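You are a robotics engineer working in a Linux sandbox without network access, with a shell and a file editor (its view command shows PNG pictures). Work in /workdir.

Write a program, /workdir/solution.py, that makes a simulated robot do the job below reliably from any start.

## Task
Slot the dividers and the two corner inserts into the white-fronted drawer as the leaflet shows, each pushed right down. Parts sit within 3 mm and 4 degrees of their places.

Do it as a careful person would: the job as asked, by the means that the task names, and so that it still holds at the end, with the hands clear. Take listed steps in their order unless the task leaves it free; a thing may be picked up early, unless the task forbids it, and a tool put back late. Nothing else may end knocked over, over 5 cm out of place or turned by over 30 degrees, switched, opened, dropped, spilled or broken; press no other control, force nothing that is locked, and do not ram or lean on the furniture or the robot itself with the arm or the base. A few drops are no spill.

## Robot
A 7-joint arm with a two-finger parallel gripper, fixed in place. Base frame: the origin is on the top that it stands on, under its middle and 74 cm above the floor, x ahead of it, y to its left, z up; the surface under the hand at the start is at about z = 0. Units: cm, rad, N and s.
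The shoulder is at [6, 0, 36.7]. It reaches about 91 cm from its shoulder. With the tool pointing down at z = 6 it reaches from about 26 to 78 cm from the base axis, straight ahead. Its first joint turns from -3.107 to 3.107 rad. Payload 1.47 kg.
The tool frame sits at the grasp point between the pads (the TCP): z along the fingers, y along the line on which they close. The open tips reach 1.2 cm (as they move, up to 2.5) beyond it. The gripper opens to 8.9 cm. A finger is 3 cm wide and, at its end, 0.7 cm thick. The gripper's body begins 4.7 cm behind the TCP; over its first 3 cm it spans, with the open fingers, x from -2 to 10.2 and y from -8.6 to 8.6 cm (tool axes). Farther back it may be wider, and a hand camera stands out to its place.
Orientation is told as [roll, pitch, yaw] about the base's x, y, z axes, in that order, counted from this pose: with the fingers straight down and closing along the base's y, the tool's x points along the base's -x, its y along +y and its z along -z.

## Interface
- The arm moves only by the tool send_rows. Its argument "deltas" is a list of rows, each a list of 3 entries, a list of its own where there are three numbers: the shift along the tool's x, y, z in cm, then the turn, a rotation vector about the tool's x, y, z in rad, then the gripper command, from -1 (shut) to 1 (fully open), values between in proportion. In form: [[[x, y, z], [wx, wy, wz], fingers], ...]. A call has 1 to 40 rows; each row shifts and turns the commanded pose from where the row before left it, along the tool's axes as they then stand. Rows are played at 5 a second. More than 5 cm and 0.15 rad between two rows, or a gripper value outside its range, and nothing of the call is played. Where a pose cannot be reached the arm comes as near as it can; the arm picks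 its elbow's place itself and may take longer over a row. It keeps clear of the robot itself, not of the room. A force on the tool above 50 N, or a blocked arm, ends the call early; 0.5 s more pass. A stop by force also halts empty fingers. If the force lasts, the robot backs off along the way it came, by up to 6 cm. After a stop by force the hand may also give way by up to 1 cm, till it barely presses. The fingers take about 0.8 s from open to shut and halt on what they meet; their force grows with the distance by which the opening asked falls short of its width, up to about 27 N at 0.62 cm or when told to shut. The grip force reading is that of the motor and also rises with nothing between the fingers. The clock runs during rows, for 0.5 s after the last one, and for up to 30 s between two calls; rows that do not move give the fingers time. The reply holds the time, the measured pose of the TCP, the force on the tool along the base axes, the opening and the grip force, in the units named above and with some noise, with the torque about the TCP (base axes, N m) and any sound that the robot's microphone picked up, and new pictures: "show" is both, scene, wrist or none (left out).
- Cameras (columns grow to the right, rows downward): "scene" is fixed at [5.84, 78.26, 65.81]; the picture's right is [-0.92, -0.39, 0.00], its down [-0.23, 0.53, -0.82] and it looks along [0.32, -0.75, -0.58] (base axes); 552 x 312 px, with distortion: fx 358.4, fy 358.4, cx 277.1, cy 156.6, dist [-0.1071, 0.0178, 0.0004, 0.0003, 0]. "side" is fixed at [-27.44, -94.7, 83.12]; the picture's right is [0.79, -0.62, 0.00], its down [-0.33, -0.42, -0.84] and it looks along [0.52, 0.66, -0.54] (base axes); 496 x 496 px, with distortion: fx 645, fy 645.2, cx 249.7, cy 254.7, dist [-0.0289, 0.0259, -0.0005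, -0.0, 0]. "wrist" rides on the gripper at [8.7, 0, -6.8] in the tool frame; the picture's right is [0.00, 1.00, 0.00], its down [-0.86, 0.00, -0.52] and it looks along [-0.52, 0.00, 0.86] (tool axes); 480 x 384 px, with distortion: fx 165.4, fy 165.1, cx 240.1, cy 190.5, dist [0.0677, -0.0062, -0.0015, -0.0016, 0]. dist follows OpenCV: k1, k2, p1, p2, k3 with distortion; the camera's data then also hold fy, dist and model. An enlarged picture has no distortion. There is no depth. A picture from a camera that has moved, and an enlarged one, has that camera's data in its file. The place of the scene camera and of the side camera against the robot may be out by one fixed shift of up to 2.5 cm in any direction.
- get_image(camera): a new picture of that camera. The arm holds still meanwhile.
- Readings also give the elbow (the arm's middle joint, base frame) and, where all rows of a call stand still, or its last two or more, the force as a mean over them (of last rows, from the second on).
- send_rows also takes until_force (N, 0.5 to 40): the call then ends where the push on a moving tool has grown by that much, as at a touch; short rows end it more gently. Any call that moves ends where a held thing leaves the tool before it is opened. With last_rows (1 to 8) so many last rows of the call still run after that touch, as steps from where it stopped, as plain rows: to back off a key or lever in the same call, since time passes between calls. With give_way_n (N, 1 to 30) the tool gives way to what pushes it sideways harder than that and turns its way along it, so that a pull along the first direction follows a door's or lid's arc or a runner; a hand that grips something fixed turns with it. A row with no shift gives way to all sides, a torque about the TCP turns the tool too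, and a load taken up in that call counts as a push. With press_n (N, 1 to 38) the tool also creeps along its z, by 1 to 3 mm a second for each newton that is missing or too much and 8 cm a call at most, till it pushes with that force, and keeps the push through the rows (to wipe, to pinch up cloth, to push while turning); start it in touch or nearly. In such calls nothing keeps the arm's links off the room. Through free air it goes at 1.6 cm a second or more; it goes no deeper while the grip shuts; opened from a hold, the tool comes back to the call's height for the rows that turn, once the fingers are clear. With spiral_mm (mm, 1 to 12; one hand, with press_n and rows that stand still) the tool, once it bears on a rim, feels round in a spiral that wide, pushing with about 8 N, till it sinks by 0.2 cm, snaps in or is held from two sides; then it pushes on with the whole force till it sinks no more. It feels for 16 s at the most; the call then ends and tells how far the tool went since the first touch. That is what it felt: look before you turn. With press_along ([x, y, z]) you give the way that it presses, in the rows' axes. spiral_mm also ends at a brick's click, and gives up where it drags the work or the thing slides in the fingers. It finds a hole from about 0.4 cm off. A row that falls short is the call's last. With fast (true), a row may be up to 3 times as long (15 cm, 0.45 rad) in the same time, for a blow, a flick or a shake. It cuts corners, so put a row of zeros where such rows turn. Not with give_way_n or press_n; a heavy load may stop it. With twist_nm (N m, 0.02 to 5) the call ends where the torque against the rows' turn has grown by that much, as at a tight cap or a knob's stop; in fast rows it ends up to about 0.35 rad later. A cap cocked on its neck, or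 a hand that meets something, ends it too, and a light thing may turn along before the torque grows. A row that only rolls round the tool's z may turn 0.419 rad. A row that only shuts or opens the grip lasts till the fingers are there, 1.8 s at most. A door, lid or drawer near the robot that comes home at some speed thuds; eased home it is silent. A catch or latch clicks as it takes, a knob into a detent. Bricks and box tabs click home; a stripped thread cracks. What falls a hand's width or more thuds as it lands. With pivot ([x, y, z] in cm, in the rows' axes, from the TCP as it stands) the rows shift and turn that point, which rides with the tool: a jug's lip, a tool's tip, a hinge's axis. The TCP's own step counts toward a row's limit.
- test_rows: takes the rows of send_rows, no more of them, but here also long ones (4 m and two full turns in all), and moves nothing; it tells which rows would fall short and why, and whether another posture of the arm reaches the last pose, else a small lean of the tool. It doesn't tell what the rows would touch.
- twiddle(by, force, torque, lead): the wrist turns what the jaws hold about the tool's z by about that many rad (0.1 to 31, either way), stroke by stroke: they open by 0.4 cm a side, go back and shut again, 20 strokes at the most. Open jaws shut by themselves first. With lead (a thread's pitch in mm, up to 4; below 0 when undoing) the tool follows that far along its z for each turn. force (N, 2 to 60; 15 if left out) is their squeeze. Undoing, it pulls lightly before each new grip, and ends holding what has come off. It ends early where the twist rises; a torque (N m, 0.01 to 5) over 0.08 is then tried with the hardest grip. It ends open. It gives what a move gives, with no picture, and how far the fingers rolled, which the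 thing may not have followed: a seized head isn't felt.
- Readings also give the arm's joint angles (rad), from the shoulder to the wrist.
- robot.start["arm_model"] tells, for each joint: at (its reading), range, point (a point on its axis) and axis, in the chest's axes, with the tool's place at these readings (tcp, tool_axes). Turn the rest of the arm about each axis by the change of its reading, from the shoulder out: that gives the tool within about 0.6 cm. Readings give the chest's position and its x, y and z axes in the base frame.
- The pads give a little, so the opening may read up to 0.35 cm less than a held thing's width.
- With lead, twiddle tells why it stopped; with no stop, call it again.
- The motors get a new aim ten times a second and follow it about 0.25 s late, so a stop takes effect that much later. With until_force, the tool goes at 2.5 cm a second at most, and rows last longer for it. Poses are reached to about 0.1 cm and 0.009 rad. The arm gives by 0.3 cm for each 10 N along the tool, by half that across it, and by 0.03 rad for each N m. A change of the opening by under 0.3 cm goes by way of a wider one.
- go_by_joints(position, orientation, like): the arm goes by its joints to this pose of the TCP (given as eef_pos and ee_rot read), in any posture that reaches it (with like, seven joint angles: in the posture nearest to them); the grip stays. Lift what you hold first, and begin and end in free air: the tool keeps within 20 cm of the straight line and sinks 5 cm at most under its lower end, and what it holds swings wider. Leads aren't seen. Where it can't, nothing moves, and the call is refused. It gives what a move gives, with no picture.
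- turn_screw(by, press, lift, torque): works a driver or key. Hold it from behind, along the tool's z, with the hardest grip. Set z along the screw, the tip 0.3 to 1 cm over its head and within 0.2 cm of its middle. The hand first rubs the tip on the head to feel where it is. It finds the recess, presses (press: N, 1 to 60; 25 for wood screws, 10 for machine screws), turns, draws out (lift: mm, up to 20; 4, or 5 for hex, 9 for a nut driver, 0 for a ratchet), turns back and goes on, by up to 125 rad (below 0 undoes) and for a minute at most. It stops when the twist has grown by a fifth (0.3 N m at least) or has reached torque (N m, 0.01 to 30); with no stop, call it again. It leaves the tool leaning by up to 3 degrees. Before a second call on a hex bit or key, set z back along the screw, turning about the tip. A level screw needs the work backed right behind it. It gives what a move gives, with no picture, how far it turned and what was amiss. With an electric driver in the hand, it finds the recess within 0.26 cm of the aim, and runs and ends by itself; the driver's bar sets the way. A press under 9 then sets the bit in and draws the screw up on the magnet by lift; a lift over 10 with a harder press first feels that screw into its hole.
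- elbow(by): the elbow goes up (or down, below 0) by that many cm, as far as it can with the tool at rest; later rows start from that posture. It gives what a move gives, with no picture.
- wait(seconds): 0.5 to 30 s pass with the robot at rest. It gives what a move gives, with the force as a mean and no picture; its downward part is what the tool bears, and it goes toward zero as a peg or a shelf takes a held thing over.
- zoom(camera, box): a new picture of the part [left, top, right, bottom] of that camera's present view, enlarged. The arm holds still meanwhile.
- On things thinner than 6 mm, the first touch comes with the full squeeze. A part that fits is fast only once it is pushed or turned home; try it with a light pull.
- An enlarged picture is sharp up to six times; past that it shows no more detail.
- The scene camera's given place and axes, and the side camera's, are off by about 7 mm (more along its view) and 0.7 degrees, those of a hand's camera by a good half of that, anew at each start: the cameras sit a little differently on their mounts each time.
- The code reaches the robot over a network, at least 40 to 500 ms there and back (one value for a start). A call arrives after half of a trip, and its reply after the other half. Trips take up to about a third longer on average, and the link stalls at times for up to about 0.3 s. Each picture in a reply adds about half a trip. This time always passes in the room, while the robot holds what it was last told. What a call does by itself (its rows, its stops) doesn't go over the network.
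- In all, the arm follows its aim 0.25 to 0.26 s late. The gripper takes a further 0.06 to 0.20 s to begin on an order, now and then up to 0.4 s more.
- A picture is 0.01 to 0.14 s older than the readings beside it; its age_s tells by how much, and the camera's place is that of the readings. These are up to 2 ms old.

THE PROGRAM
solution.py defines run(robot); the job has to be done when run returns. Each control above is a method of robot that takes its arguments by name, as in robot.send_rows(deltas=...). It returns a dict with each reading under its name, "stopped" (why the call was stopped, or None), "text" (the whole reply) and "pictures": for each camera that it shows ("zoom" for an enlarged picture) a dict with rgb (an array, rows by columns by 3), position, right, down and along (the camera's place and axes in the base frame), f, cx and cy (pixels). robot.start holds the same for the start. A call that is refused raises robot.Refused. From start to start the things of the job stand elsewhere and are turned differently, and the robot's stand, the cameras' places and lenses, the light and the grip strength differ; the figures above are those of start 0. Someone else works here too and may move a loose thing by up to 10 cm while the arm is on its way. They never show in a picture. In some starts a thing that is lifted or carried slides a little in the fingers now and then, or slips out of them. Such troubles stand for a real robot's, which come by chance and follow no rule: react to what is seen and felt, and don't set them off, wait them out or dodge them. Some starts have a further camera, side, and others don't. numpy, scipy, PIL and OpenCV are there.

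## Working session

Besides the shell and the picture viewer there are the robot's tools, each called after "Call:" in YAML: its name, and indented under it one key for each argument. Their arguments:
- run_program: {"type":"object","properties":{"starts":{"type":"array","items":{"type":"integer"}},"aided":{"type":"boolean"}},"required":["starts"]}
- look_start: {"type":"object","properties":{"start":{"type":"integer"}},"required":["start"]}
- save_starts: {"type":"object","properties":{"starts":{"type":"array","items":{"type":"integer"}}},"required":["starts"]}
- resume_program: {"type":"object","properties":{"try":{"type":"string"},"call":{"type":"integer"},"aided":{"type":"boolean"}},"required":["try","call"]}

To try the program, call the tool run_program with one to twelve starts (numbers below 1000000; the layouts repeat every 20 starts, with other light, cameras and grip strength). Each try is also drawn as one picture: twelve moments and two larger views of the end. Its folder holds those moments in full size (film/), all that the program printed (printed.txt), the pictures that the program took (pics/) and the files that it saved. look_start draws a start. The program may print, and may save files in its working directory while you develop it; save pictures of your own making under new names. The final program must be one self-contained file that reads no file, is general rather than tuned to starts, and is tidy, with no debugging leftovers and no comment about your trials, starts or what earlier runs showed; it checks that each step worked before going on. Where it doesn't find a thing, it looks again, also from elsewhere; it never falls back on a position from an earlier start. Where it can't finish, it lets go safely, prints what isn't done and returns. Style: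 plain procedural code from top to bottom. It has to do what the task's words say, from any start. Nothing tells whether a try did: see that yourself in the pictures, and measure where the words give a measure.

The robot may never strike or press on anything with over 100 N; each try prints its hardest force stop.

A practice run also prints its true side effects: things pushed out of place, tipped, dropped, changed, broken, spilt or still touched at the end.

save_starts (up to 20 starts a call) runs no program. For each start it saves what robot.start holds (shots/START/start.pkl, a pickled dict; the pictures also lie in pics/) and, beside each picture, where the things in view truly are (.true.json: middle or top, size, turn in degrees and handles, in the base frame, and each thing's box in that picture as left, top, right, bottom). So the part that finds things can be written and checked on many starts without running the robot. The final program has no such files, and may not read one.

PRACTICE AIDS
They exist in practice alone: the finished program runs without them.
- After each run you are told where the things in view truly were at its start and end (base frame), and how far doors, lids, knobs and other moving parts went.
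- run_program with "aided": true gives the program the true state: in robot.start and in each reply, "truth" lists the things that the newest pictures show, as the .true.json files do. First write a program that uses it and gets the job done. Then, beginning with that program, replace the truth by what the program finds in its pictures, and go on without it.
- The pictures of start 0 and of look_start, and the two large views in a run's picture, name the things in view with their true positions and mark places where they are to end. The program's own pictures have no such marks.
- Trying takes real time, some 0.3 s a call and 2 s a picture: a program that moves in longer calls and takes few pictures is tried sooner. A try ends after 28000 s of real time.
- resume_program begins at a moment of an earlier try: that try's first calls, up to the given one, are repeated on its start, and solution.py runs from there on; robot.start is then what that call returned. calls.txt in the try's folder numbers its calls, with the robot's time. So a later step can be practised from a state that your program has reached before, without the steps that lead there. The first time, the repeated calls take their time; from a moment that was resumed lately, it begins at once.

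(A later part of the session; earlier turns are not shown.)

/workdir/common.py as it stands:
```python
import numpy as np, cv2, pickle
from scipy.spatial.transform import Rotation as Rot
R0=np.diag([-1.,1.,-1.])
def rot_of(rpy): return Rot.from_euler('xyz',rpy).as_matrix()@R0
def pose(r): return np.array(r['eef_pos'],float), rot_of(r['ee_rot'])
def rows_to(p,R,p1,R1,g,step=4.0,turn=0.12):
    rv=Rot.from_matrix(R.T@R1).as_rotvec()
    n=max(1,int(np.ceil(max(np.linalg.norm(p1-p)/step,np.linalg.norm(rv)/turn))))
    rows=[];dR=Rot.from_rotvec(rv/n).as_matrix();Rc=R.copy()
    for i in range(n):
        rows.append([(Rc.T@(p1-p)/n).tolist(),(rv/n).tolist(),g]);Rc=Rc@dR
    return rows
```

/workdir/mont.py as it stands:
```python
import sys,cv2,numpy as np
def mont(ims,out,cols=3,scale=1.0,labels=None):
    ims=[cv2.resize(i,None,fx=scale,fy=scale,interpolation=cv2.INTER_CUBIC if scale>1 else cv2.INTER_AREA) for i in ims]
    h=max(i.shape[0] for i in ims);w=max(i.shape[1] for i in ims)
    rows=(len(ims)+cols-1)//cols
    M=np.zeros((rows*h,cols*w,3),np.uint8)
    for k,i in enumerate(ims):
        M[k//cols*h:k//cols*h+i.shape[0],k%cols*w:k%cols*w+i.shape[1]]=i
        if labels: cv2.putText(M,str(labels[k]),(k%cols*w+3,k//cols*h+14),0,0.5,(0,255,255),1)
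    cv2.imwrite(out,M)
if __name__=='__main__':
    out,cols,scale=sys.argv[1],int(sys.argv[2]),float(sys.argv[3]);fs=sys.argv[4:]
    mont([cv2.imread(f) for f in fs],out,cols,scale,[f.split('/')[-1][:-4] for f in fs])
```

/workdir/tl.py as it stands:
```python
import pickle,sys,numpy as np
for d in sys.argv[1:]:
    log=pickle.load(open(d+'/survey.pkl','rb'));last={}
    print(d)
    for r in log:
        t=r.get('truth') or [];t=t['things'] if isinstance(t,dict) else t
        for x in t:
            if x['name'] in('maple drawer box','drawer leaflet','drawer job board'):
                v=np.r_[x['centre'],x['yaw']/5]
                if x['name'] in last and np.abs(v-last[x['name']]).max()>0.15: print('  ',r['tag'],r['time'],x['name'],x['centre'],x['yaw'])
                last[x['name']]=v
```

Call:
run_program:
  starts: [0,7,8,9,10,11,12,13,14,15,16,17]
  aided: true

```text
start 0: the program crashed; ended at 165 s after 59 calls; force stops 0; side effects: dv short0 is still touched; picture: runs/007_start0/film.png
truly, at the start (base frame, cm): lengthwise divider middle [33.5, 24.8, 3.7], turned 0.0 degrees; lengthwise divider middle [33.5, 30.0, 3.7], turned 0.0 degrees; lengthwise divider middle [33.5, 35.2, 3.7], turned 0.0 degrees; long cross divider middle [33.5, -20.8, 3.7], turned 0.0 degrees; medium cross divider middle [26.7, -26.0, 3.7], turned 0.0 degrees; medium cross divider middle [26.7, -31.2, 3.7], turned 0.0 degrees; short cross divider middle [44.0, -26.0, 3.7], turned 0.0 degrees; short cross divider middle [44.0, -31.2, 3.7], turned 0.0 degrees; corner insert middle [44.9, 40.7, 4.0], turned -102.0 degrees; corner insert middle [42.2, -37.8, 4.0], turned 118.0 degrees; maple drawer box middle [33.4, 2.0, 5.0], turned -90.0 degrees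; drawer leaflet middle [61.8, 2.0, 13.3], turned -90.0 degrees; drawer job board middle [33.5, 2.0, 1.0], turned -90.0 degrees
truly, at the end (base frame, cm): lengthwise divider middle [33.5, 24.8, 3.7], turned 0.0 degrees; lengthwise divider middle [35.8, 5.5, 4.5], turned 5.0 degrees; lengthwise divider middle [34.8, 15.9, 7.5], turned 19.0 degrees; long cross divider middle [40.3, 2.0, 10.1], turned 90.0 degrees; medium cross divider middle [30.9, -3.4, 5.4], turned -92.0 degrees; medium cross divider middle [28.2, -4.0, 8.9], turned 90.0 degrees; short cross divider middle [34.0, -6.9, 13.3], turned -88.0 degrees; short cross divider middle [44.0, -31.2, 3.7], turned 0.0 degrees; corner insert middle [44.9, 40.7, 4.0], turned -102.0 degrees; corner insert middle [42.2, -37.8, 4.0], turned 118.0 degrees; maple drawer box middle [35.0, 5.4, 5.0], turned -85.0 degrees; drawer job board middle [33.5, 2.0, 1.0], turned -90.0 degrees; drawer leaflet middle [61.8, 2.0, 13.3], turned -90.0 degrees
  STOP above0 37.2 [33.73, 17.12, 15.2] stopped in row 7: the held thing left the tool; the commande []
      LOST lengthwise divider [33.4, 24.8, 3.7] yaw 0.0 tilt 0 [0.9, 6.4]
      LOST lengthwise divider [33.5, 30.0, 3.7] yaw 0.0 tilt 0 [0.9, 6.4]
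      LOST lengthwise divider [33.5, 35.2, 3.7] yaw 0.0 tilt 0 [0.9, 6.4]
   in at 2 [34.43, 9.58, 10.31] 79.4
   above3 97.5 [40.3, 1.9, 13.0] yaw 90.0 tilt 1 [9.9, 16.2] in tool [-2.46  0.05  2.07]
   in at 3 [40.34, 4.34, 12.13] 100.9
   above4 119.0 [33.9, -5.3, 13.2] yaw -90.0 tilt 1 [10.4, 16.1] in tool [-1.92  0.04  2.13]
   in at 4 [33.87, -6.88, 15.2] 121.8
   in at 5 [28.35, -3.08, 10.05] 144.8
Traceback (most recent call last):
  File "solution.py", line 83, in run
    r=go(f'insert{k}',[(dst,D(pi+a))],step=0.5,until_force=12)
  File "solution.py", line 32, in go
    r=robot.send_rows(deltas=rows,**kw);rep(tag,r)
Refused: the rows must be a list of 1 to 40 entries

start 7: the program ran to its end; ended at 251 s after 86 calls; force stops 0; side effects: none; picture: runs/007_start7/film.png
truly, at the start (base frame, cm): lengthwise divider middle [33.5, 14.8, 3.7], turned 0.0 degrees; lengthwise divider middle [33.5, 20.0, 3.7], turned 0.0 degrees; lengthwise divider middle [33.5, 25.2, 3.7], turned 0.0 degrees; long cross divider middle [33.5, -30.8, 3.7], turned 0.0 degrees; medium cross divider middle [26.7, -36.0, 3.7], turned 0.0 degrees; medium cross divider middle [26.7, -41.2, 3.7], turned 0.0 degrees; short cross divider middle [44.0, -36.0, 3.7], turned 0.0 degrees; short cross divider middle [44.0, -41.2, 3.7], turned 0.0 degrees; corner insert middle [45.3, 31.2, 4.0], turned 115.0 degrees; corner insert middle [38.5, -48.2, 4.0], turned 0.0 degrees; maple drawer box middle [33.5, -8.0, 5.0], turned -90.0 degrees; drawer job board middle [33.5, -8.0, 1.0], turned -90.0 degrees; drawer leaflet middle [61.8, -8.0, 13.3], turned -90.0 degrees
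truly, at the end (base frame, cm): lengthwise divider middle [34.2, -15.4, 4.5], turned 0.0 degrees; lengthwise divider middle [34.3, -8.0, 4.5], turned 0.0 degrees; lengthwise divider middle [33.6, 24.8, 3.6], turned 0.0 degrees; long cross divider middle [40.3, -8.0, 4.5], turned 90.0 degrees; medium cross divider middle [34.3, -1.0, 4.5], turned -90.0 degrees; medium cross divider middle [28.3, -15.0, 4.5], turned 90.0 degrees; short cross divider middle [28.3, 2.6, 4.5], turned -90.0 degrees; short cross divider middle [34.2, -18.7, 4.5], turned 91.0 degrees; corner insert middle [43.4, 3.4, 4.8], turned 90.0 degrees; corner insert middle [43.4, -19.2, 4.8], turned 88.0 degrees; maple drawer box middle [33.5, -8.0, 5.0], turned -90.0 degrees; drawer job board middle [33.5, -8.0, 1.0], turned -90.0 degrees; drawer leaflet middle [61.8, -8.0, 13.3], turned -90.0 degrees
  STOP above2 76.7 [33.95, 12.13, 15.1] stopped in row 8: the held thing left the tool; the commande []
      LOST lengthwise divider [34.2, -15.5, 4.5] yaw 0.0 tilt 0 [1.7, 7.2]
      LOST lengthwise divider [34.3, -7.9, 4.5] yaw 0.0 tilt 0 [1.7, 7.2]
      LOST lengthwise divider [33.6, 24.8, 3.6] yaw 0.0 tilt 12 [0.9, 6.4]
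   iabove0 216.4 [43.6, -19.6, 12.6] yaw 90.0 tilt 1 [9.5, 15.8] in tool [-0.04 -0.01  2.91]

start 8: the program crashed; ended at 145 s after 59 calls; force stops 0; side effects: dv short0 is still touched; picture: runs/007_start8/film.png
truly, at the start (base frame, cm): lengthwise divider middle [33.5, 24.8, 3.7], turned 0.0 degrees; lengthwise divider middle [33.5, 30.0, 3.7], turned 0.0 degrees; lengthwise divider middle [33.5, 35.2, 3.7], turned 0.0 degrees; long cross divider middle [33.5, -20.8, 3.7], turned 0.0 degrees; medium cross divider middle [26.7, -26.0, 3.7], turned 0.0 degrees; medium cross divider middle [26.7, -31.2, 3.7], turned 0.0 degrees; short cross divider middle [44.0, -26.0, 3.7], turned 0.0 degrees; short cross divider middle [44.0, -31.2, 3.7], turned 0.0 degrees; corner insert middle [42.8, 42.9, 4.0], turned -70.0 degrees; corner insert middle [38.5, -38.2, 4.0], turned 0.0 degrees; crew t-shirt middle [23.0, 61.7, 4.6]; washing tray middle [37.0, 63.5, 2.5], turned -90.0 degrees; crew t-shirt middle [50.9, 65.3, 4.6]; maple drawer box middle [33.4, 2.0, 5.0], turned -90.0 degrees
truly, at the end (base frame, cm): lengthwise divider middle [33.9, -5.5, 4.5], turned -1.0 degrees; lengthwise divider middle [33.9, 2.0, 4.5], turned -1.0 degrees; lengthwise divider middle [34.1, 9.5, 4.5], turned -1.0 degrees; long cross divider middle [34.3, -19.7, 3.9], turned 0.0 degrees; medium cross divider middle [33.9, -5.1, 7.2], turned -90.0 degrees; medium cross divider middle [28.0, -5.0, 4.5], turned 90.0 degrees; short cross divider middle [34.2, -6.5, 12.2], turned -88.0 degrees; short cross divider middle [44.0, -31.2, 3.7], turned 0.0 degrees; corner insert middle [42.8, 42.9, 4.0], turned -70.0 degrees; corner insert middle [38.5,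 -38.2, 4.0], turned 0.0 degrees; maple drawer box middle [33.2, 2.0, 5.0], turned -91.0 degrees; drawer job board middle [33.5, 2.0, 1.0], turned -90.0 degrees; drawer leaflet middle [62.1, 2.5, 13.3], turned -89.0 degrees
  STOP above3 90.6 [35.4, -17.72, 15.09] stopped in row 8: the held thing left the tool; the commande []
      LOST long cross divider [34.3, -19.7, 3.9] yaw 0.0 tilt 27 [1.3, 6.5]
   in at 4 [34.01, -6.99, 15.27] 106.1
   above6 143.6 [34.5, -7.0, 12.2] yaw -88.0 tilt 6 [9.0, 15.4] in tool [ 0.4  -0.06  3.1 ]
Traceback (most recent call last):
  File "solution.py", line 83, in run
    r=go(f'insert{k}',[(dst,D(pi+a))],step=0.5,until_force=12)
  File "solution.py", line 32, in go
    r=robot.send_rows(deltas=rows,**kw);rep(tag,r)
Refused: the rows must be a list of 1 to 40 entries

start 9: the program crashed; ended at 149 s after 62 calls; force stops 0; side effects: dv short0 is still touched; picture: runs/007_start9/film.png
truly, at the start (base frame, cm): lengthwise divider middle [33.5, 24.8, 3.7], turned 0.0 degrees; lengthwise divider middle [33.5, 30.0, 3.7], turned 0.0 degrees; lengthwise divider middle [33.5, 35.2, 3.7], turned 0.0 degrees; long cross divider middle [33.5, -20.8, 3.7], turned 0.0 degrees; medium cross divider middle [26.7, -26.0, 3.7], turned 0.0 degrees; medium cross divider middle [26.7, -31.2, 3.7], turned 0.0 degrees; short cross divider middle [44.0, -26.0, 3.7], turned 0.0 degrees; short cross divider middle [44.0, -31.2, 3.7], turned 0.0 degrees; corner insert middle [45.4, 41.5, 4.0], turned 154.0 degrees; corner insert middle [35.6, -36.9, 4.0], turned -151.0 degrees; maple drawer box middle [33.4, 2.0, 5.0], turned -90.0 degrees; drawer job board middle [33.5, 2.0, 1.0], turned -90.0 degrees; drawer leaflet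 middle [62.1, 2.5, 13.3], turned -90.0 degrees
truly, at the end (base frame, cm): lengthwise divider middle [33.9, -4.6, 4.5], turned -1.0 degrees; lengthwise divider middle [34.0, 3.2, 7.5], turned -3.0 degrees; lengthwise divider middle [34.2, 10.4, 4.5], turned -1.0 degrees; long cross divider middle [40.3, 2.9, 8.7], turned 89.0 degrees; medium cross divider middle [35.2, -4.2, 9.4], turned -106.0 degrees; medium cross divider middle [27.9, -5.6, 8.1], turned 93.0 degrees; short cross divider middle [33.3, -5.7, 13.3], turned -88.0 degrees; short cross divider middle [44.0, -31.2, 3.7], turned 0.0 degrees; corner insert middle [45.4, 41.5, 4.0], turned 154.0 degrees; corner insert middle [35.6, -36.9, 4.0], turned -151.0 degrees; maple drawer box middle [33.3, 2.9, 5.0], turned -91.0 degrees; drawer job board middle [33.5, 2.0, 1.0], turned -90.0 degrees; drawer leaflet middle [62.1, 2.5, 13.3], turned -90.0 degrees
   in at 1 [34.22, 1.96, 10.28] 57.7
   in at 3 [40.35, 4.29, 10.78] 95.9
   above4 111.8 [33.9, -5.2, 13.5] yaw -90.0 tilt 1 [10.6, 16.3] in tool [-1.88  0.02  1.99]
   in at 4 [33.7, -6.43, 15.28] 113.7
   above5 130.2 [28.0, -5.3, 13.2] yaw 90.0 tilt 2 [10.2, 16.2] in tool [-1.79  0.03  1.95]
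   in at 5 [28.28, -3.3, 13.14] 132.4
   above6 148.1 [33.4, -6.1, 13.4] yaw -89.0 tilt 1 [10.7, 16.2] in tool [0.31 0.03 2.13]
Traceback (most recent call last):
  File "solution.py", line 83, in run
    r=go(f'insert{k}',[(dst,D(pi+a))],step=0.5,until_force=12)
  File "solution.py", line 32, in go
    r=robot.send_rows(deltas=rows,**kw);rep(tag,r)
Refused: the rows must be a list of 1 to 40 entries

start 10: the program ran to its end; ended at 215 s after 89 calls; force stops 0; side effects: none; picture: runs/007_start10/film.png
truly, at the start (base frame, cm): lengthwise divider middle [33.5, 4.8, 3.7], turned 0.0 degrees; lengthwise divider middle [33.5, 10.0, 3.7], turned 0.0 degrees; lengthwise divider middle [33.5, 15.2, 3.7], turned 0.0 degrees; long cross divider middle [33.5, -40.8, 3.7], turned 0.0 degrees; medium cross divider middle [26.7, -46.0, 3.7], turned 0.0 degrees; medium cross divider middle [26.7, -51.2, 3.7], turned 0.0 degrees; short cross divider middle [44.0, -46.0, 3.7], turned 0.0 degrees; short cross divider middle [44.0, -51.2, 3.7], turned 0.0 degrees; corner insert middle [35.2, 21.9, 4.0], turned 26.0 degrees; corner insert middle [36.2, -59.2, 4.0], turned -171.0 degrees; drawer leaflet middle [61.8, -18.0, 13.3], turned -90.0 degrees; maple drawer box middle [33.5, -18.0, 5.0], turned -90.0 degrees; drawer job board middle [33.5, -18.0, 1.0], turned -90.0 degrees
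truly, at the end (base frame, cm): lengthwise divider middle [34.2, -24.7, 4.5], turned 0.0 degrees; lengthwise divider middle [34.1, -17.2, 4.5], turned 0.0 degrees; lengthwise divider middle [33.7, -9.7, 7.5], turned 1.0 degrees; long cross divider middle [40.1, -17.3, 7.5], turned 90.0 degrees; medium cross divider middle [34.1, -10.3, 9.0], turned -93.0 degrees; medium cross divider middle [28.2, -24.3, 4.5], turned 91.0 degrees; short cross divider middle [29.2, -6.0, 2.0], turned -2.0 degrees; short cross divider middle [34.2, -27.8, 8.7], turned 91.0 degrees; corner insert middle [43.2, -5.8, 9.0], turned -90.0 degrees; corner insert middle [43.3, -28.3, 8.5], turned -90.0 degrees; maple drawer box middle [33.3, -17.2, 5.0], turned -90.0 degrees; drawer job board middle [33.5, -18.0, 1.0], turned -90.0 degrees; drawer leaflet middle [61.8, -18.0, 13.3], turned -90.0 degrees
   above0 32.8 [34.5, -25.4, 12.7] yaw 0.0 tilt 0 [9.9, 15.5] in tool [ 0.01 -0.04  2.28]
   in at 0 [34.21, -25.53, 6.72] 37.5
   in at 2 [34.27, -10.5, 10.28] 73.6
   in at 3 [40.4, -16.01, 11.38] 92.3
   in at 4 [34.43, -12.86, 11.02] 112.0
   in at 5 [28.28, -23.18, 9.93] 131.6
   above6 148.6 [28.4, -9.8, 16.0] yaw -92.0 tilt 56 [10.6, 21.4] in tool [ 3.19  0.03 -0.38]
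   in at 6 [28.49, -3.87, 12.11] 151.1
   in at 7 [34.55, -29.18, 12.16] 169.6

start 11: the program ran to its end; ended at 239 s after 89 calls; force stops 0; side effects: none; picture: runs/007_start11/film.png
truly, at the start (base frame, cm): lengthwise divider middle [33.5, 14.8, 3.7], turned 0.0 degrees; lengthwise divider middle [33.5, 20.0, 3.7], turned 0.0 degrees; lengthwise divider middle [33.5, 25.2, 3.7], turned 0.0 degrees; long cross divider middle [33.5, -30.8, 3.7], turned 0.0 degrees; medium cross divider middle [26.7, -36.0, 3.7], turned 0.0 degrees; medium cross divider middle [26.7, -41.2, 3.7], turned 0.0 degrees; short cross divider middle [44.0, -36.0, 3.7], turned 0.0 degrees; short cross divider middle [44.0, -41.2, 3.7], turned 0.0 degrees; corner insert middle [36.2, 31.7, 4.0], turned 73.0 degrees; corner insert middle [40.6, -47.4, 4.0], turned 13.0 degrees; maple drawer box middle [33.5, -8.0, 5.0], turned -90.0 degrees; drawer leaflet middle [62.5, -8.8, 13.3], turned -91.0 degrees; drawer job board middle [33.5, -8.0, 1.0], turned -90.0 degrees
truly, at the end (base frame, cm): lengthwise divider middle [34.4, -15.4, 4.5], turned 0.0 degrees; lengthwise divider middle [34.4, -8.0, 4.5], turned 0.0 degrees; lengthwise divider middle [34.3, -0.5, 4.5], turned 0.0 degrees; long cross divider middle [40.3, -8.0, 4.5], turned 90.0 degrees; medium cross divider middle [34.3, -1.0, 4.5], turned -90.0 degrees; medium cross divider middle [28.4, -14.9, 4.5], turned 90.0 degrees; short cross divider middle [28.3, 2.8, 4.5], turned -90.0 degrees; short cross divider middle [34.4, -18.7, 4.5], turned 90.0 degrees; corner insert middle [43.4, 3.2, 4.8], turned -90.0 degrees; corner insert middle [43.3, -19.2, 4.8], turned 90.0 degrees; maple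 drawer box middle [33.5, -8.0, 5.0], turned -90.0 degrees; drawer job board middle [33.5, -8.0, 1.0], turned -90.0 degrees; drawer leaflet middle [62.5, -8.8, 13.3], turned -91.0 degrees
   above0 33.2 [33.9, -15.6, 13.3] yaw 0.0 tilt 0 [10.6, 16.1] in tool [0.01 0.01 2.18]
   in at 3 [40.44, -6.02, 9.91] 96.6
   above7 180.5 [34.2, -19.1, 13.1] yaw 90.0 tilt 0 [10.3, 15.8] in tool [ 0.38 -0.01  2.19]
   iabove0 204.2 [43.6, -19.5, 12.3] yaw 90.0 tilt 1 [9.2, 15.4] in tool [-0.01 -0.04  3.04]

start 12: the program ran to its end; ended at 233 s after 86 calls; force stops 0; side effects: none; picture: runs/007_start12/film.png
truly, at the start (base frame, cm): lengthwise divider middle [33.5, 19.8, 3.7], turned 0.0 degrees; lengthwise divider middle [33.5, 25.0, 3.7], turned 0.0 degrees; lengthwise divider middle [33.5, 30.2, 3.7], turned 0.0 degrees; long cross divider middle [33.5, -25.8, 3.7], turned 0.0 degrees; medium cross divider middle [26.7, -31.0, 3.7], turned 0.0 degrees; medium cross divider middle [26.7, -36.2, 3.7], turned 0.0 degrees; short cross divider middle [44.0, -31.0, 3.7], turned 0.0 degrees; short cross divider middle [44.0, -36.2, 3.7], turned 0.0 degrees; corner insert middle [36.2, 38.6, 4.0], turned -167.0 degrees; corner insert middle [36.9, -41.5, 4.0], turned 161.0 degrees; crew t-shirt middle [23.0, 56.7, 4.6]; washing tray middle [37.0, 58.5, 2.5], turned -90.0 degrees; maple drawer box middle [33.5, -3.0, 5.0], turned -90.0 degrees; drawer job board middle [33.5, -3.0, 1.0], turned -90.0 degrees
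truly, at the end (base frame, cm): lengthwise divider middle [34.3, -10.5, 4.5], turned 0.0 degrees; lengthwise divider middle [34.4, -3.0, 4.5], turned 0.0 degrees; lengthwise divider middle [34.4, 4.6, 4.5], turned 0.0 degrees; long cross divider middle [40.3, -3.0, 4.5], turned 90.0 degrees; medium cross divider middle [28.7, -24.6, 2.2], turned -18.0 degrees; medium cross divider middle [28.3, -10.0, 4.5], turned 90.0 degrees; short cross divider middle [28.4, 7.9, 4.5], turned -90.0 degrees; short cross divider middle [34.3, -13.7, 4.5], turned 90.0 degrees; corner insert middle [43.4, 8.6, 4.8], turned 91.0 degrees; corner insert middle [43.4, -14.4, 4.8], turned -89.0 degrees; maple drawer box middle [33.5, -3.0, 5.0], turned -90.0 degrees; drawer job board middle [33.5, -3.0, 1.0], turned -90.0 degrees; drawer leaflet middle [62.4, -4.3, 13.3], turned -89.0 degrees
  STOP above4 114.6 [33.03, -17.31, 15.17] stopped in row 15: the held thing left the tool; the command []
      LOST medium cross divider [28.7, -24.6, 2.2] yaw -18.0 tilt 101 [0.9, 3.5]
      LOST medium cross divider [26.7, -36.2, 3.7] yaw 0.0 tilt 0 [0.9, 6.4]

start 13: the program ran to its end; ended at 235 s after 89 calls; force stops 0; side effects: none; picture: runs/007_start13/film.png
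truly, at the start (base frame, cm): lengthwise divider middle [33.5, 14.8, 3.7], turned 0.0 degrees; lengthwise divider middle [33.5, 20.0, 3.7], turned 0.0 degrees; lengthwise divider middle [33.5, 25.2, 3.7], turned 0.0 degrees; long cross divider middle [33.5, -30.8, 3.7], turned 0.0 degrees; medium cross divider middle [26.7, -36.0, 3.7], turned 0.0 degrees; medium cross divider middle [26.7, -41.2, 3.7], turned 0.0 degrees; short cross divider middle [44.0, -36.0, 3.7], turned 0.0 degrees; short cross divider middle [44.0, -41.2, 3.7], turned 0.0 degrees; corner insert middle [45.8, 32.2, 4.0], turned 48.0 degrees; corner insert middle [38.7, -49.2, 4.0], turned -44.0 degrees; maple drawer box middle [33.5, -8.0, 5.0], turned -90.0 degrees; drawer job board middle [33.5, -8.0, 1.0], turned -90.0 degrees; drawer leaflet middle [62.3, -7.5, 13.3], turned -89.0 degrees
truly, at the end (base frame, cm): lengthwise divider middle [34.3, -15.4, 4.5], turned 0.0 degrees; lengthwise divider middle [34.4, -8.0, 4.5], turned 0.0 degrees; lengthwise divider middle [34.3, -0.5, 4.5], turned 0.0 degrees; long cross divider middle [40.3, -8.0, 4.5], turned 90.0 degrees; medium cross divider middle [34.4, -1.0, 4.5], turned -90.0 degrees; medium cross divider middle [28.4, -15.0, 4.5], turned 90.0 degrees; short cross divider middle [28.3, 2.7, 4.5], turned -90.0 degrees; short cross divider middle [34.3, -18.7, 4.5], turned 90.0 degrees; corner insert middle [43.5, 3.3, 4.8], turned -89.0 degrees; corner insert middle [43.3, -19.4, 4.8], turned 90.0 degrees; maple drawer box middle [33.5, -8.0, 5.0], turned -90.0 degrees; drawer job board middle [33.5, -8.0, 1.0], turned -90.0 degrees; drawer leaflet middle [62.3, -7.5, 13.3], turned -89.0 degrees
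   iabove0 202.3 [43.5, -19.2, 12.7] yaw 90.0 tilt 1 [9.5, 15.8] in tool [-0.03 -0.01  2.94]

start 14: the program ran to its end; ended at 237 s after 89 calls; force stops 0; side effects: none; picture: runs/007_start14/film.png
truly, at the start (base frame, cm): lengthwise divider middle [33.5, 14.8, 3.7], turned 0.0 degrees; lengthwise divider middle [33.5, 20.0, 3.7], turned 0.0 degrees; lengthwise divider middle [33.5, 25.2, 3.7], turned 0.0 degrees; long cross divider middle [33.5, -30.8, 3.7], turned 0.0 degrees; medium cross divider middle [26.7, -36.0, 3.7], turned 0.0 degrees; medium cross divider middle [26.7, -41.2, 3.7], turned 0.0 degrees; short cross divider middle [44.0, -36.0, 3.7], turned 0.0 degrees; short cross divider middle [44.0, -41.2, 3.7], turned 0.0 degrees; corner insert middle [41.7, 30.9, 4.0], turned 85.0 degrees; corner insert middle [40.8, -50.0, 4.0], turned 12.0 degrees; drawer leaflet middle [61.8, -8.0, 13.3], turned -90.0 degrees; maple drawer box middle [33.5, -8.0, 5.0], turned -90.0 degrees; drawer job board middle [33.5, -8.0, 1.0], turned -90.0 degrees
truly, at the end (base frame, cm): lengthwise divider middle [33.5, -19.3, 4.5], turned -7.0 degrees; lengthwise divider middle [35.6, -9.4, 5.4], turned 17.0 degrees; lengthwise divider middle [35.3, -4.3, 4.5], turned -7.0 degrees; long cross divider middle [40.0, -12.5, 9.0], turned 85.0 degrees; medium cross divider middle [36.8, -5.3, 7.4], turned -101.0 degrees; medium cross divider middle [27.3, -18.3, 8.5], turned 85.0 degrees; short cross divider middle [29.7, -0.9, 6.2], turned -97.0 degrees; short cross divider middle [33.2, -22.5, 4.5], turned 85.0 degrees; corner insert middle [45.6, 9.6, 4.2], turned -107.0 degrees; corner insert middle [42.3, -24.0, 4.8], turned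 83.0 degrees; maple drawer box middle [33.6, -11.7, 5.0], turned -97.0 degrees; drawer job board middle [33.5, -8.1, 1.0], turned -90.0 degrees; drawer leaflet middle [61.8, -8.0, 13.3], turned -90.0 degrees
   in at 1 [34.51, -7.94, 10.13] 58.3
   above3 95.5 [39.9, -7.6, 12.9] yaw 91.0 tilt 7 [8.4, 17.4] in tool [-2.23  0.04  2.3 ]
   in at 3 [40.42, -5.65, 13.37] 98.2
   in at 4 [34.56, -2.8, 11.19] 119.0
   above5 135.9 [28.4, -14.7, 13.0] yaw 90.0 tilt 2 [10.0, 16.1] in tool [-1.71  0.04  2.22]
   in at 5 [28.24, -13.45, 11.81] 139.0
   in at 6 [28.47, 3.37, 11.21] 160.5
   iabove1 229.0 [44.0, 3.8, 12.3] yaw -90.0 tilt 1 [9.1, 15.5] in tool [ 0.01 -0.02  3.29]

start 15: the program ran to its end; ended at 256 s after 89 calls; force stops 0; side effects: none; picture: runs/007_start15/film.png
truly, at the start (base frame, cm): lengthwise divider middle [33.5, 14.8, 3.7], turned 0.0 degrees; lengthwise divider middle [33.5, 20.0, 3.7], turned 0.0 degrees; lengthwise divider middle [33.5, 25.2, 3.7], turned 0.0 degrees; long cross divider middle [33.5, -30.8, 3.7], turned 0.0 degrees; medium cross divider middle [26.7, -36.0, 3.7], turned 0.0 degrees; medium cross divider middle [26.7, -41.2, 3.7], turned 0.0 degrees; short cross divider middle [44.0, -36.0, 3.7], turned 0.0 degrees; short cross divider middle [44.0, -41.2, 3.7], turned 0.0 degrees; corner insert middle [37.0, 31.5, 4.0], turned 47.0 degrees; corner insert middle [38.5, -48.2, 4.0], turned 0.0 degrees; drawer leaflet middle [61.8, -8.0, 13.3], turned -90.0 degrees; maple drawer box middle [33.5, -8.0, 5.0], turned -90.0 degrees; drawer job board middle [33.5, -8.0, 1.0], turned -90.0 degrees
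truly, at the end (base frame, cm): lengthwise divider middle [34.3, -15.5, 4.5], turned 0.0 degrees; lengthwise divider middle [34.3, -7.9, 4.5], turned 0.0 degrees; lengthwise divider middle [34.3, -0.5, 4.5], turned 0.0 degrees; long cross divider middle [40.3, -8.0, 4.5], turned 90.0 degrees; medium cross divider middle [34.3, -0.9, 4.5], turned -90.0 degrees; medium cross divider middle [28.3, -15.0, 4.5], turned 90.0 degrees; short cross divider middle [28.3, 2.8, 4.5], turned -90.0 degrees; short cross divider middle [34.3, -18.8, 4.5], turned 90.0 degrees; corner insert middle [43.4, 3.3, 4.8], turned -88.0 degrees; corner insert middle [43.5, -19.5, 4.8], turned 90.0 degrees; maple drawer box middle [33.5, -8.0, 5.0], turned -90.0 degrees; drawer job board middle [33.5, -8.0, 1.0], turned -90.0 degrees; drawer leaflet middle [61.8, -8.0, 13.3], turned -90.0 degrees
   above4 123.8 [34.3, -0.9, 12.9] yaw -90.0 tilt 4 [9.6, 16.3] in tool [-1.93  0.04  2.23]
   above5 147.3 [28.2, -15.1, 13.2] yaw 90.0 tilt 1 [10.2, 16.2] in tool [-1.85 -0.03  2.19]
   above7 194.4 [34.4, -18.8, 12.8] yaw 90.0 tilt 0 [10.0, 15.6] in tool [0.51 0.01 2.2 ]
   iabove0 220.0 [43.2, -19.2, 12.8] yaw 90.0 tilt 1 [9.6, 15.9] in tool [ 0.07 -0.    3.01]

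start 16: the program ran to its end; ended at 231 s after 86 calls; force stops 0; side effects: none; picture: runs/007_start16/film.png
truly, at the start (base frame, cm): lengthwise divider middle [33.5, 14.8, 3.7], turned 0.0 degrees; lengthwise divider middle [33.5, 20.0, 3.7], turned 0.0 degrees; lengthwise divider middle [33.5, 25.2, 3.7], turned 0.0 degrees; long cross divider middle [33.5, -30.8, 3.7], turned 0.0 degrees; medium cross divider middle [26.7, -36.0, 3.7], turned 0.0 degrees; medium cross divider middle [26.7, -41.2, 3.7], turned 0.0 degrees; short cross divider middle [44.0, -36.0, 3.7], turned 0.0 degrees; short cross divider middle [44.0, -41.2, 3.7], turned 0.0 degrees; corner insert middle [44.6, 31.6, 4.0], turned 131.0 degrees; corner insert middle [35.5, -49.2, 4.0], turned 17.0 degrees; maple drawer box middle [33.5, -8.0, 5.0], turned -90.0 degrees; drawer leaflet middle [62.0, -8.0, 13.3], turned -91.0 degrees; drawer job board middle [33.5, -8.0, 1.0], turned -90.0 degrees
truly, at the end (base frame, cm): lengthwise divider middle [34.4, -15.4, 4.5], turned 0.0 degrees; lengthwise divider middle [33.7, 9.2, 3.6], turned 0.0 degrees; lengthwise divider middle [34.3, -0.5, 4.5], turned 0.0 degrees; long cross divider middle [40.3, -8.0, 4.5], turned 90.0 degrees; medium cross divider middle [34.4, -1.0, 4.5], turned -90.0 degrees; medium cross divider middle [28.4, -15.0, 4.5], turned 90.0 degrees; short cross divider middle [28.4, 2.8, 4.5], turned -90.0 degrees; short cross divider middle [34.4, -18.7, 4.5], turned 90.0 degrees; corner insert middle [43.4, 3.4, 4.8], turned 91.0 degrees; corner insert middle [43.3, -19.3, 4.8], turned 90.0 degrees; maple drawer box middle [33.5, -8.0, 5.0], turned -90.0 degrees; drawer job board middle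 [33.5, -8.0, 1.0], turned -90.0 degrees; drawer leaflet middle [62.0, -8.0, 13.3], turned -91.0 degrees
  STOP above1 52.4 [34.24, -3.82, 15.35] stopped in row 12: the held thing left the tool; the command []
      LOST lengthwise divider [34.3, -15.5, 4.5] yaw 0.0 tilt 0 [1.7, 7.2]
      LOST lengthwise divider [33.7, 9.2, 3.6] yaw 0.0 tilt 12 [0.9, 6.4]
      LOST lengthwise divider [33.5, 25.2, 3.7] yaw 0.0 tilt 0 [0.9, 6.4]
   in at 4 [34.38, -3.01, 9.01] 114.6
   above6 154.3 [28.0, 2.7, 13.0] yaw -90.0 tilt 0 [10.3, 15.8] in tool [0.53 0.02 2.23]
   above7 175.8 [34.3, -19.0, 12.6] yaw 90.0 tilt 0 [9.9, 15.4] in tool [0.34 0.02 2.23]

start 17: the program ran to its end; ended at 257 s after 86 calls; force stops 0; side effects: none; picture: runs/007_start17/film.png
truly, at the start (base frame, cm): lengthwise divider middle [33.5, 9.8, 3.7], turned 0.0 degrees; lengthwise divider middle [33.5, 15.0, 3.7], turned 0.0 degrees; lengthwise divider middle [33.5, 20.2, 3.7], turned 0.0 degrees; long cross divider middle [33.5, -35.8, 3.7], turned 0.0 degrees; medium cross divider middle [26.7, -41.0, 3.7], turned 0.0 degrees; medium cross divider middle [26.7, -46.2, 3.7], turned 0.0 degrees; short cross divider middle [44.0, -41.0, 3.7], turned 0.0 degrees; short cross divider middle [44.0, -46.2, 3.7], turned 0.0 degrees; corner insert middle [38.5, 27.2, 4.0], turned 0.0 degrees; corner insert middle [38.5, -53.2, 4.0], turned 0.0 degrees; maple drawer box middle [33.5, -13.0, 5.0], turned -90.0 degrees; drawer job board middle [33.5, -13.0, 1.0], turned -90.0 degrees
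truly, at the end (base frame, cm): lengthwise divider middle [34.3, -20.4, 4.5], turned 0.0 degrees; lengthwise divider middle [34.2, -13.0, 4.5], turned 0.0 degrees; lengthwise divider middle [34.3, -5.5, 4.5], turned 0.0 degrees; long cross divider middle [40.3, -13.0, 4.5], turned 90.0 degrees; medium cross divider middle [34.3, -6.0, 4.5], turned -90.0 degrees; medium cross divider middle [28.3, -20.0, 4.5], turned 90.0 degrees; short cross divider middle [39.5, -40.3, 2.0], turned -3.0 degrees; short cross divider middle [34.3, -23.7, 4.5], turned 90.0 degrees; corner insert middle [43.4, -1.6, 4.8], turned -90.0 degrees; corner insert middle [43.5, -24.4, 4.8], turned 90.0 degrees; maple drawer box middle [33.5, -13.0, 5.0], turned -90.0 degrees; drawer job board middle [33.5, -13.0, 1.0], turned -90.0 degrees; drawer leaflet middle [61.8, -13.0, 13.3], turned -90.0 degrees
  STOP above6 176.6 [38.93, -31.54, 15.43] stopped in row 11: the held thing left the tool; the command ['heard: thud']
      LOST short cross divider [39.5, -40.3, 2.0] yaw -4.0 tilt 91 [0.9, 3.2]
      LOST short cross divider [44.0, -46.2, 3.7] yaw 0.0 tilt 0 [0.9, 6.4]
   iabove0 220.9 [43.4, -24.3, 12.7] yaw 90.0 tilt 1 [9.5, 15.8] in tool [-0.08 -0.02  3.03]
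```

```bash
cd /workdir; python tl.py runs/007_* | tr '\n' ' '
```

```text
Traceback (most recent call last):
  File "/workdir/tl.py", line 3, in <module>
    log=pickle.load(open(d+'/survey.pkl','rb'));last={}
                    ~~~~^^^^^^^^^^^^^^^^^^^^^^
FileNotFoundError: [Errno 2] No such file or directory: 'runs/007_start0/survey.pkl'
```

```bash
cd /workdir; cat > t3.py <<'EOF'
from fitlib import *
import glob,os
ims=[];lab=[];lf=[];ll=[]
for d in sorted(glob.glob('runs/007_*')):
    if not os.path.exists(d+'/survey.pkl'): continue
    log=pickle.load(open(d+'/survey.pkl','rb'))
    for r in log:
        if r['tag']=='lost': ims.append(r['pictures']['wrist']['rgb'][:,:,::-1]);lab.append(d[9:])
        if r['tag']=='leafz': lf.append(r['pictures']['zoom']['rgb'][:,:,::-1]);ll.append(d[9:])
mont(ims,'v/a.png',2,1.6,lab);mont(lf,'v/b.png',3,1,ll)
for s in range(20):
    d=pickle.load(open(f'shots/{s}/start.pkl','rb'));print(s,d['pictures']['scene']['position'],d['pictures']['side']['position'],end='; ')
EOF
python t3.py
```

```text
0 [ 5.84 78.26 65.81] [-27.44 -94.7   83.12]; 1 [-14.24 -73.64  82.83] [ -47.88 -117.69  133.33]; 2 [  6.78 -72.9   72.03] [-10.87  66.69  71.97]; 3 [ -22.15 -134.34  122.45] [  0.13 -79.57  76.34]; 4 [-24.8  -81.39 103.05] [ 92.9  -15.88  79.93]; 5 [ -29.92 -107.39   92.81] [ -70.53 -169.49  143.73]; 6 [ -24.71 -133.76  116.19] [-25.78 -60.99  73.25]; 7 [ -5.65 -68.5   78.74] [-7.6  34.58 92.52]; 8 [ -3.12 -39.63  94.95] [-2.55 51.1  91.81]; 9 [-0.27 60.16 83.78] [-14.73 -44.38  85.19]; 10 [  7.05 -78.53  85.13] [-1.95 38.26 85.12]; 11 [ -5.57 -55.44  90.73] [-4.35 41.14 90.75]; 12 [ -8.99 -71.72  63.97] [ -39.92 -130.56   98.62]; 13 [  1.37 -83.23  67.45] [-6.93 62.9  67.47]; 14 [-10.66 -63.31  84.81] [ -48.63 -117.07  123.19]; 15 [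  6.23 -69.51  83.03] [-26.63  99.21 135.01]; 16 [ -4.04 -71.12  78.32] [ 9.06 45.39 91.5 ]; 17 [41.71 51.74 81.13] [-12.45  50.66 120.79]; 18 [-25.85  86.   145.54] [  8.53 -72.86  80.11]; 19 [ -0.27 -82.13  76.78] [ -23.61 -135.45  124.06]; 
```

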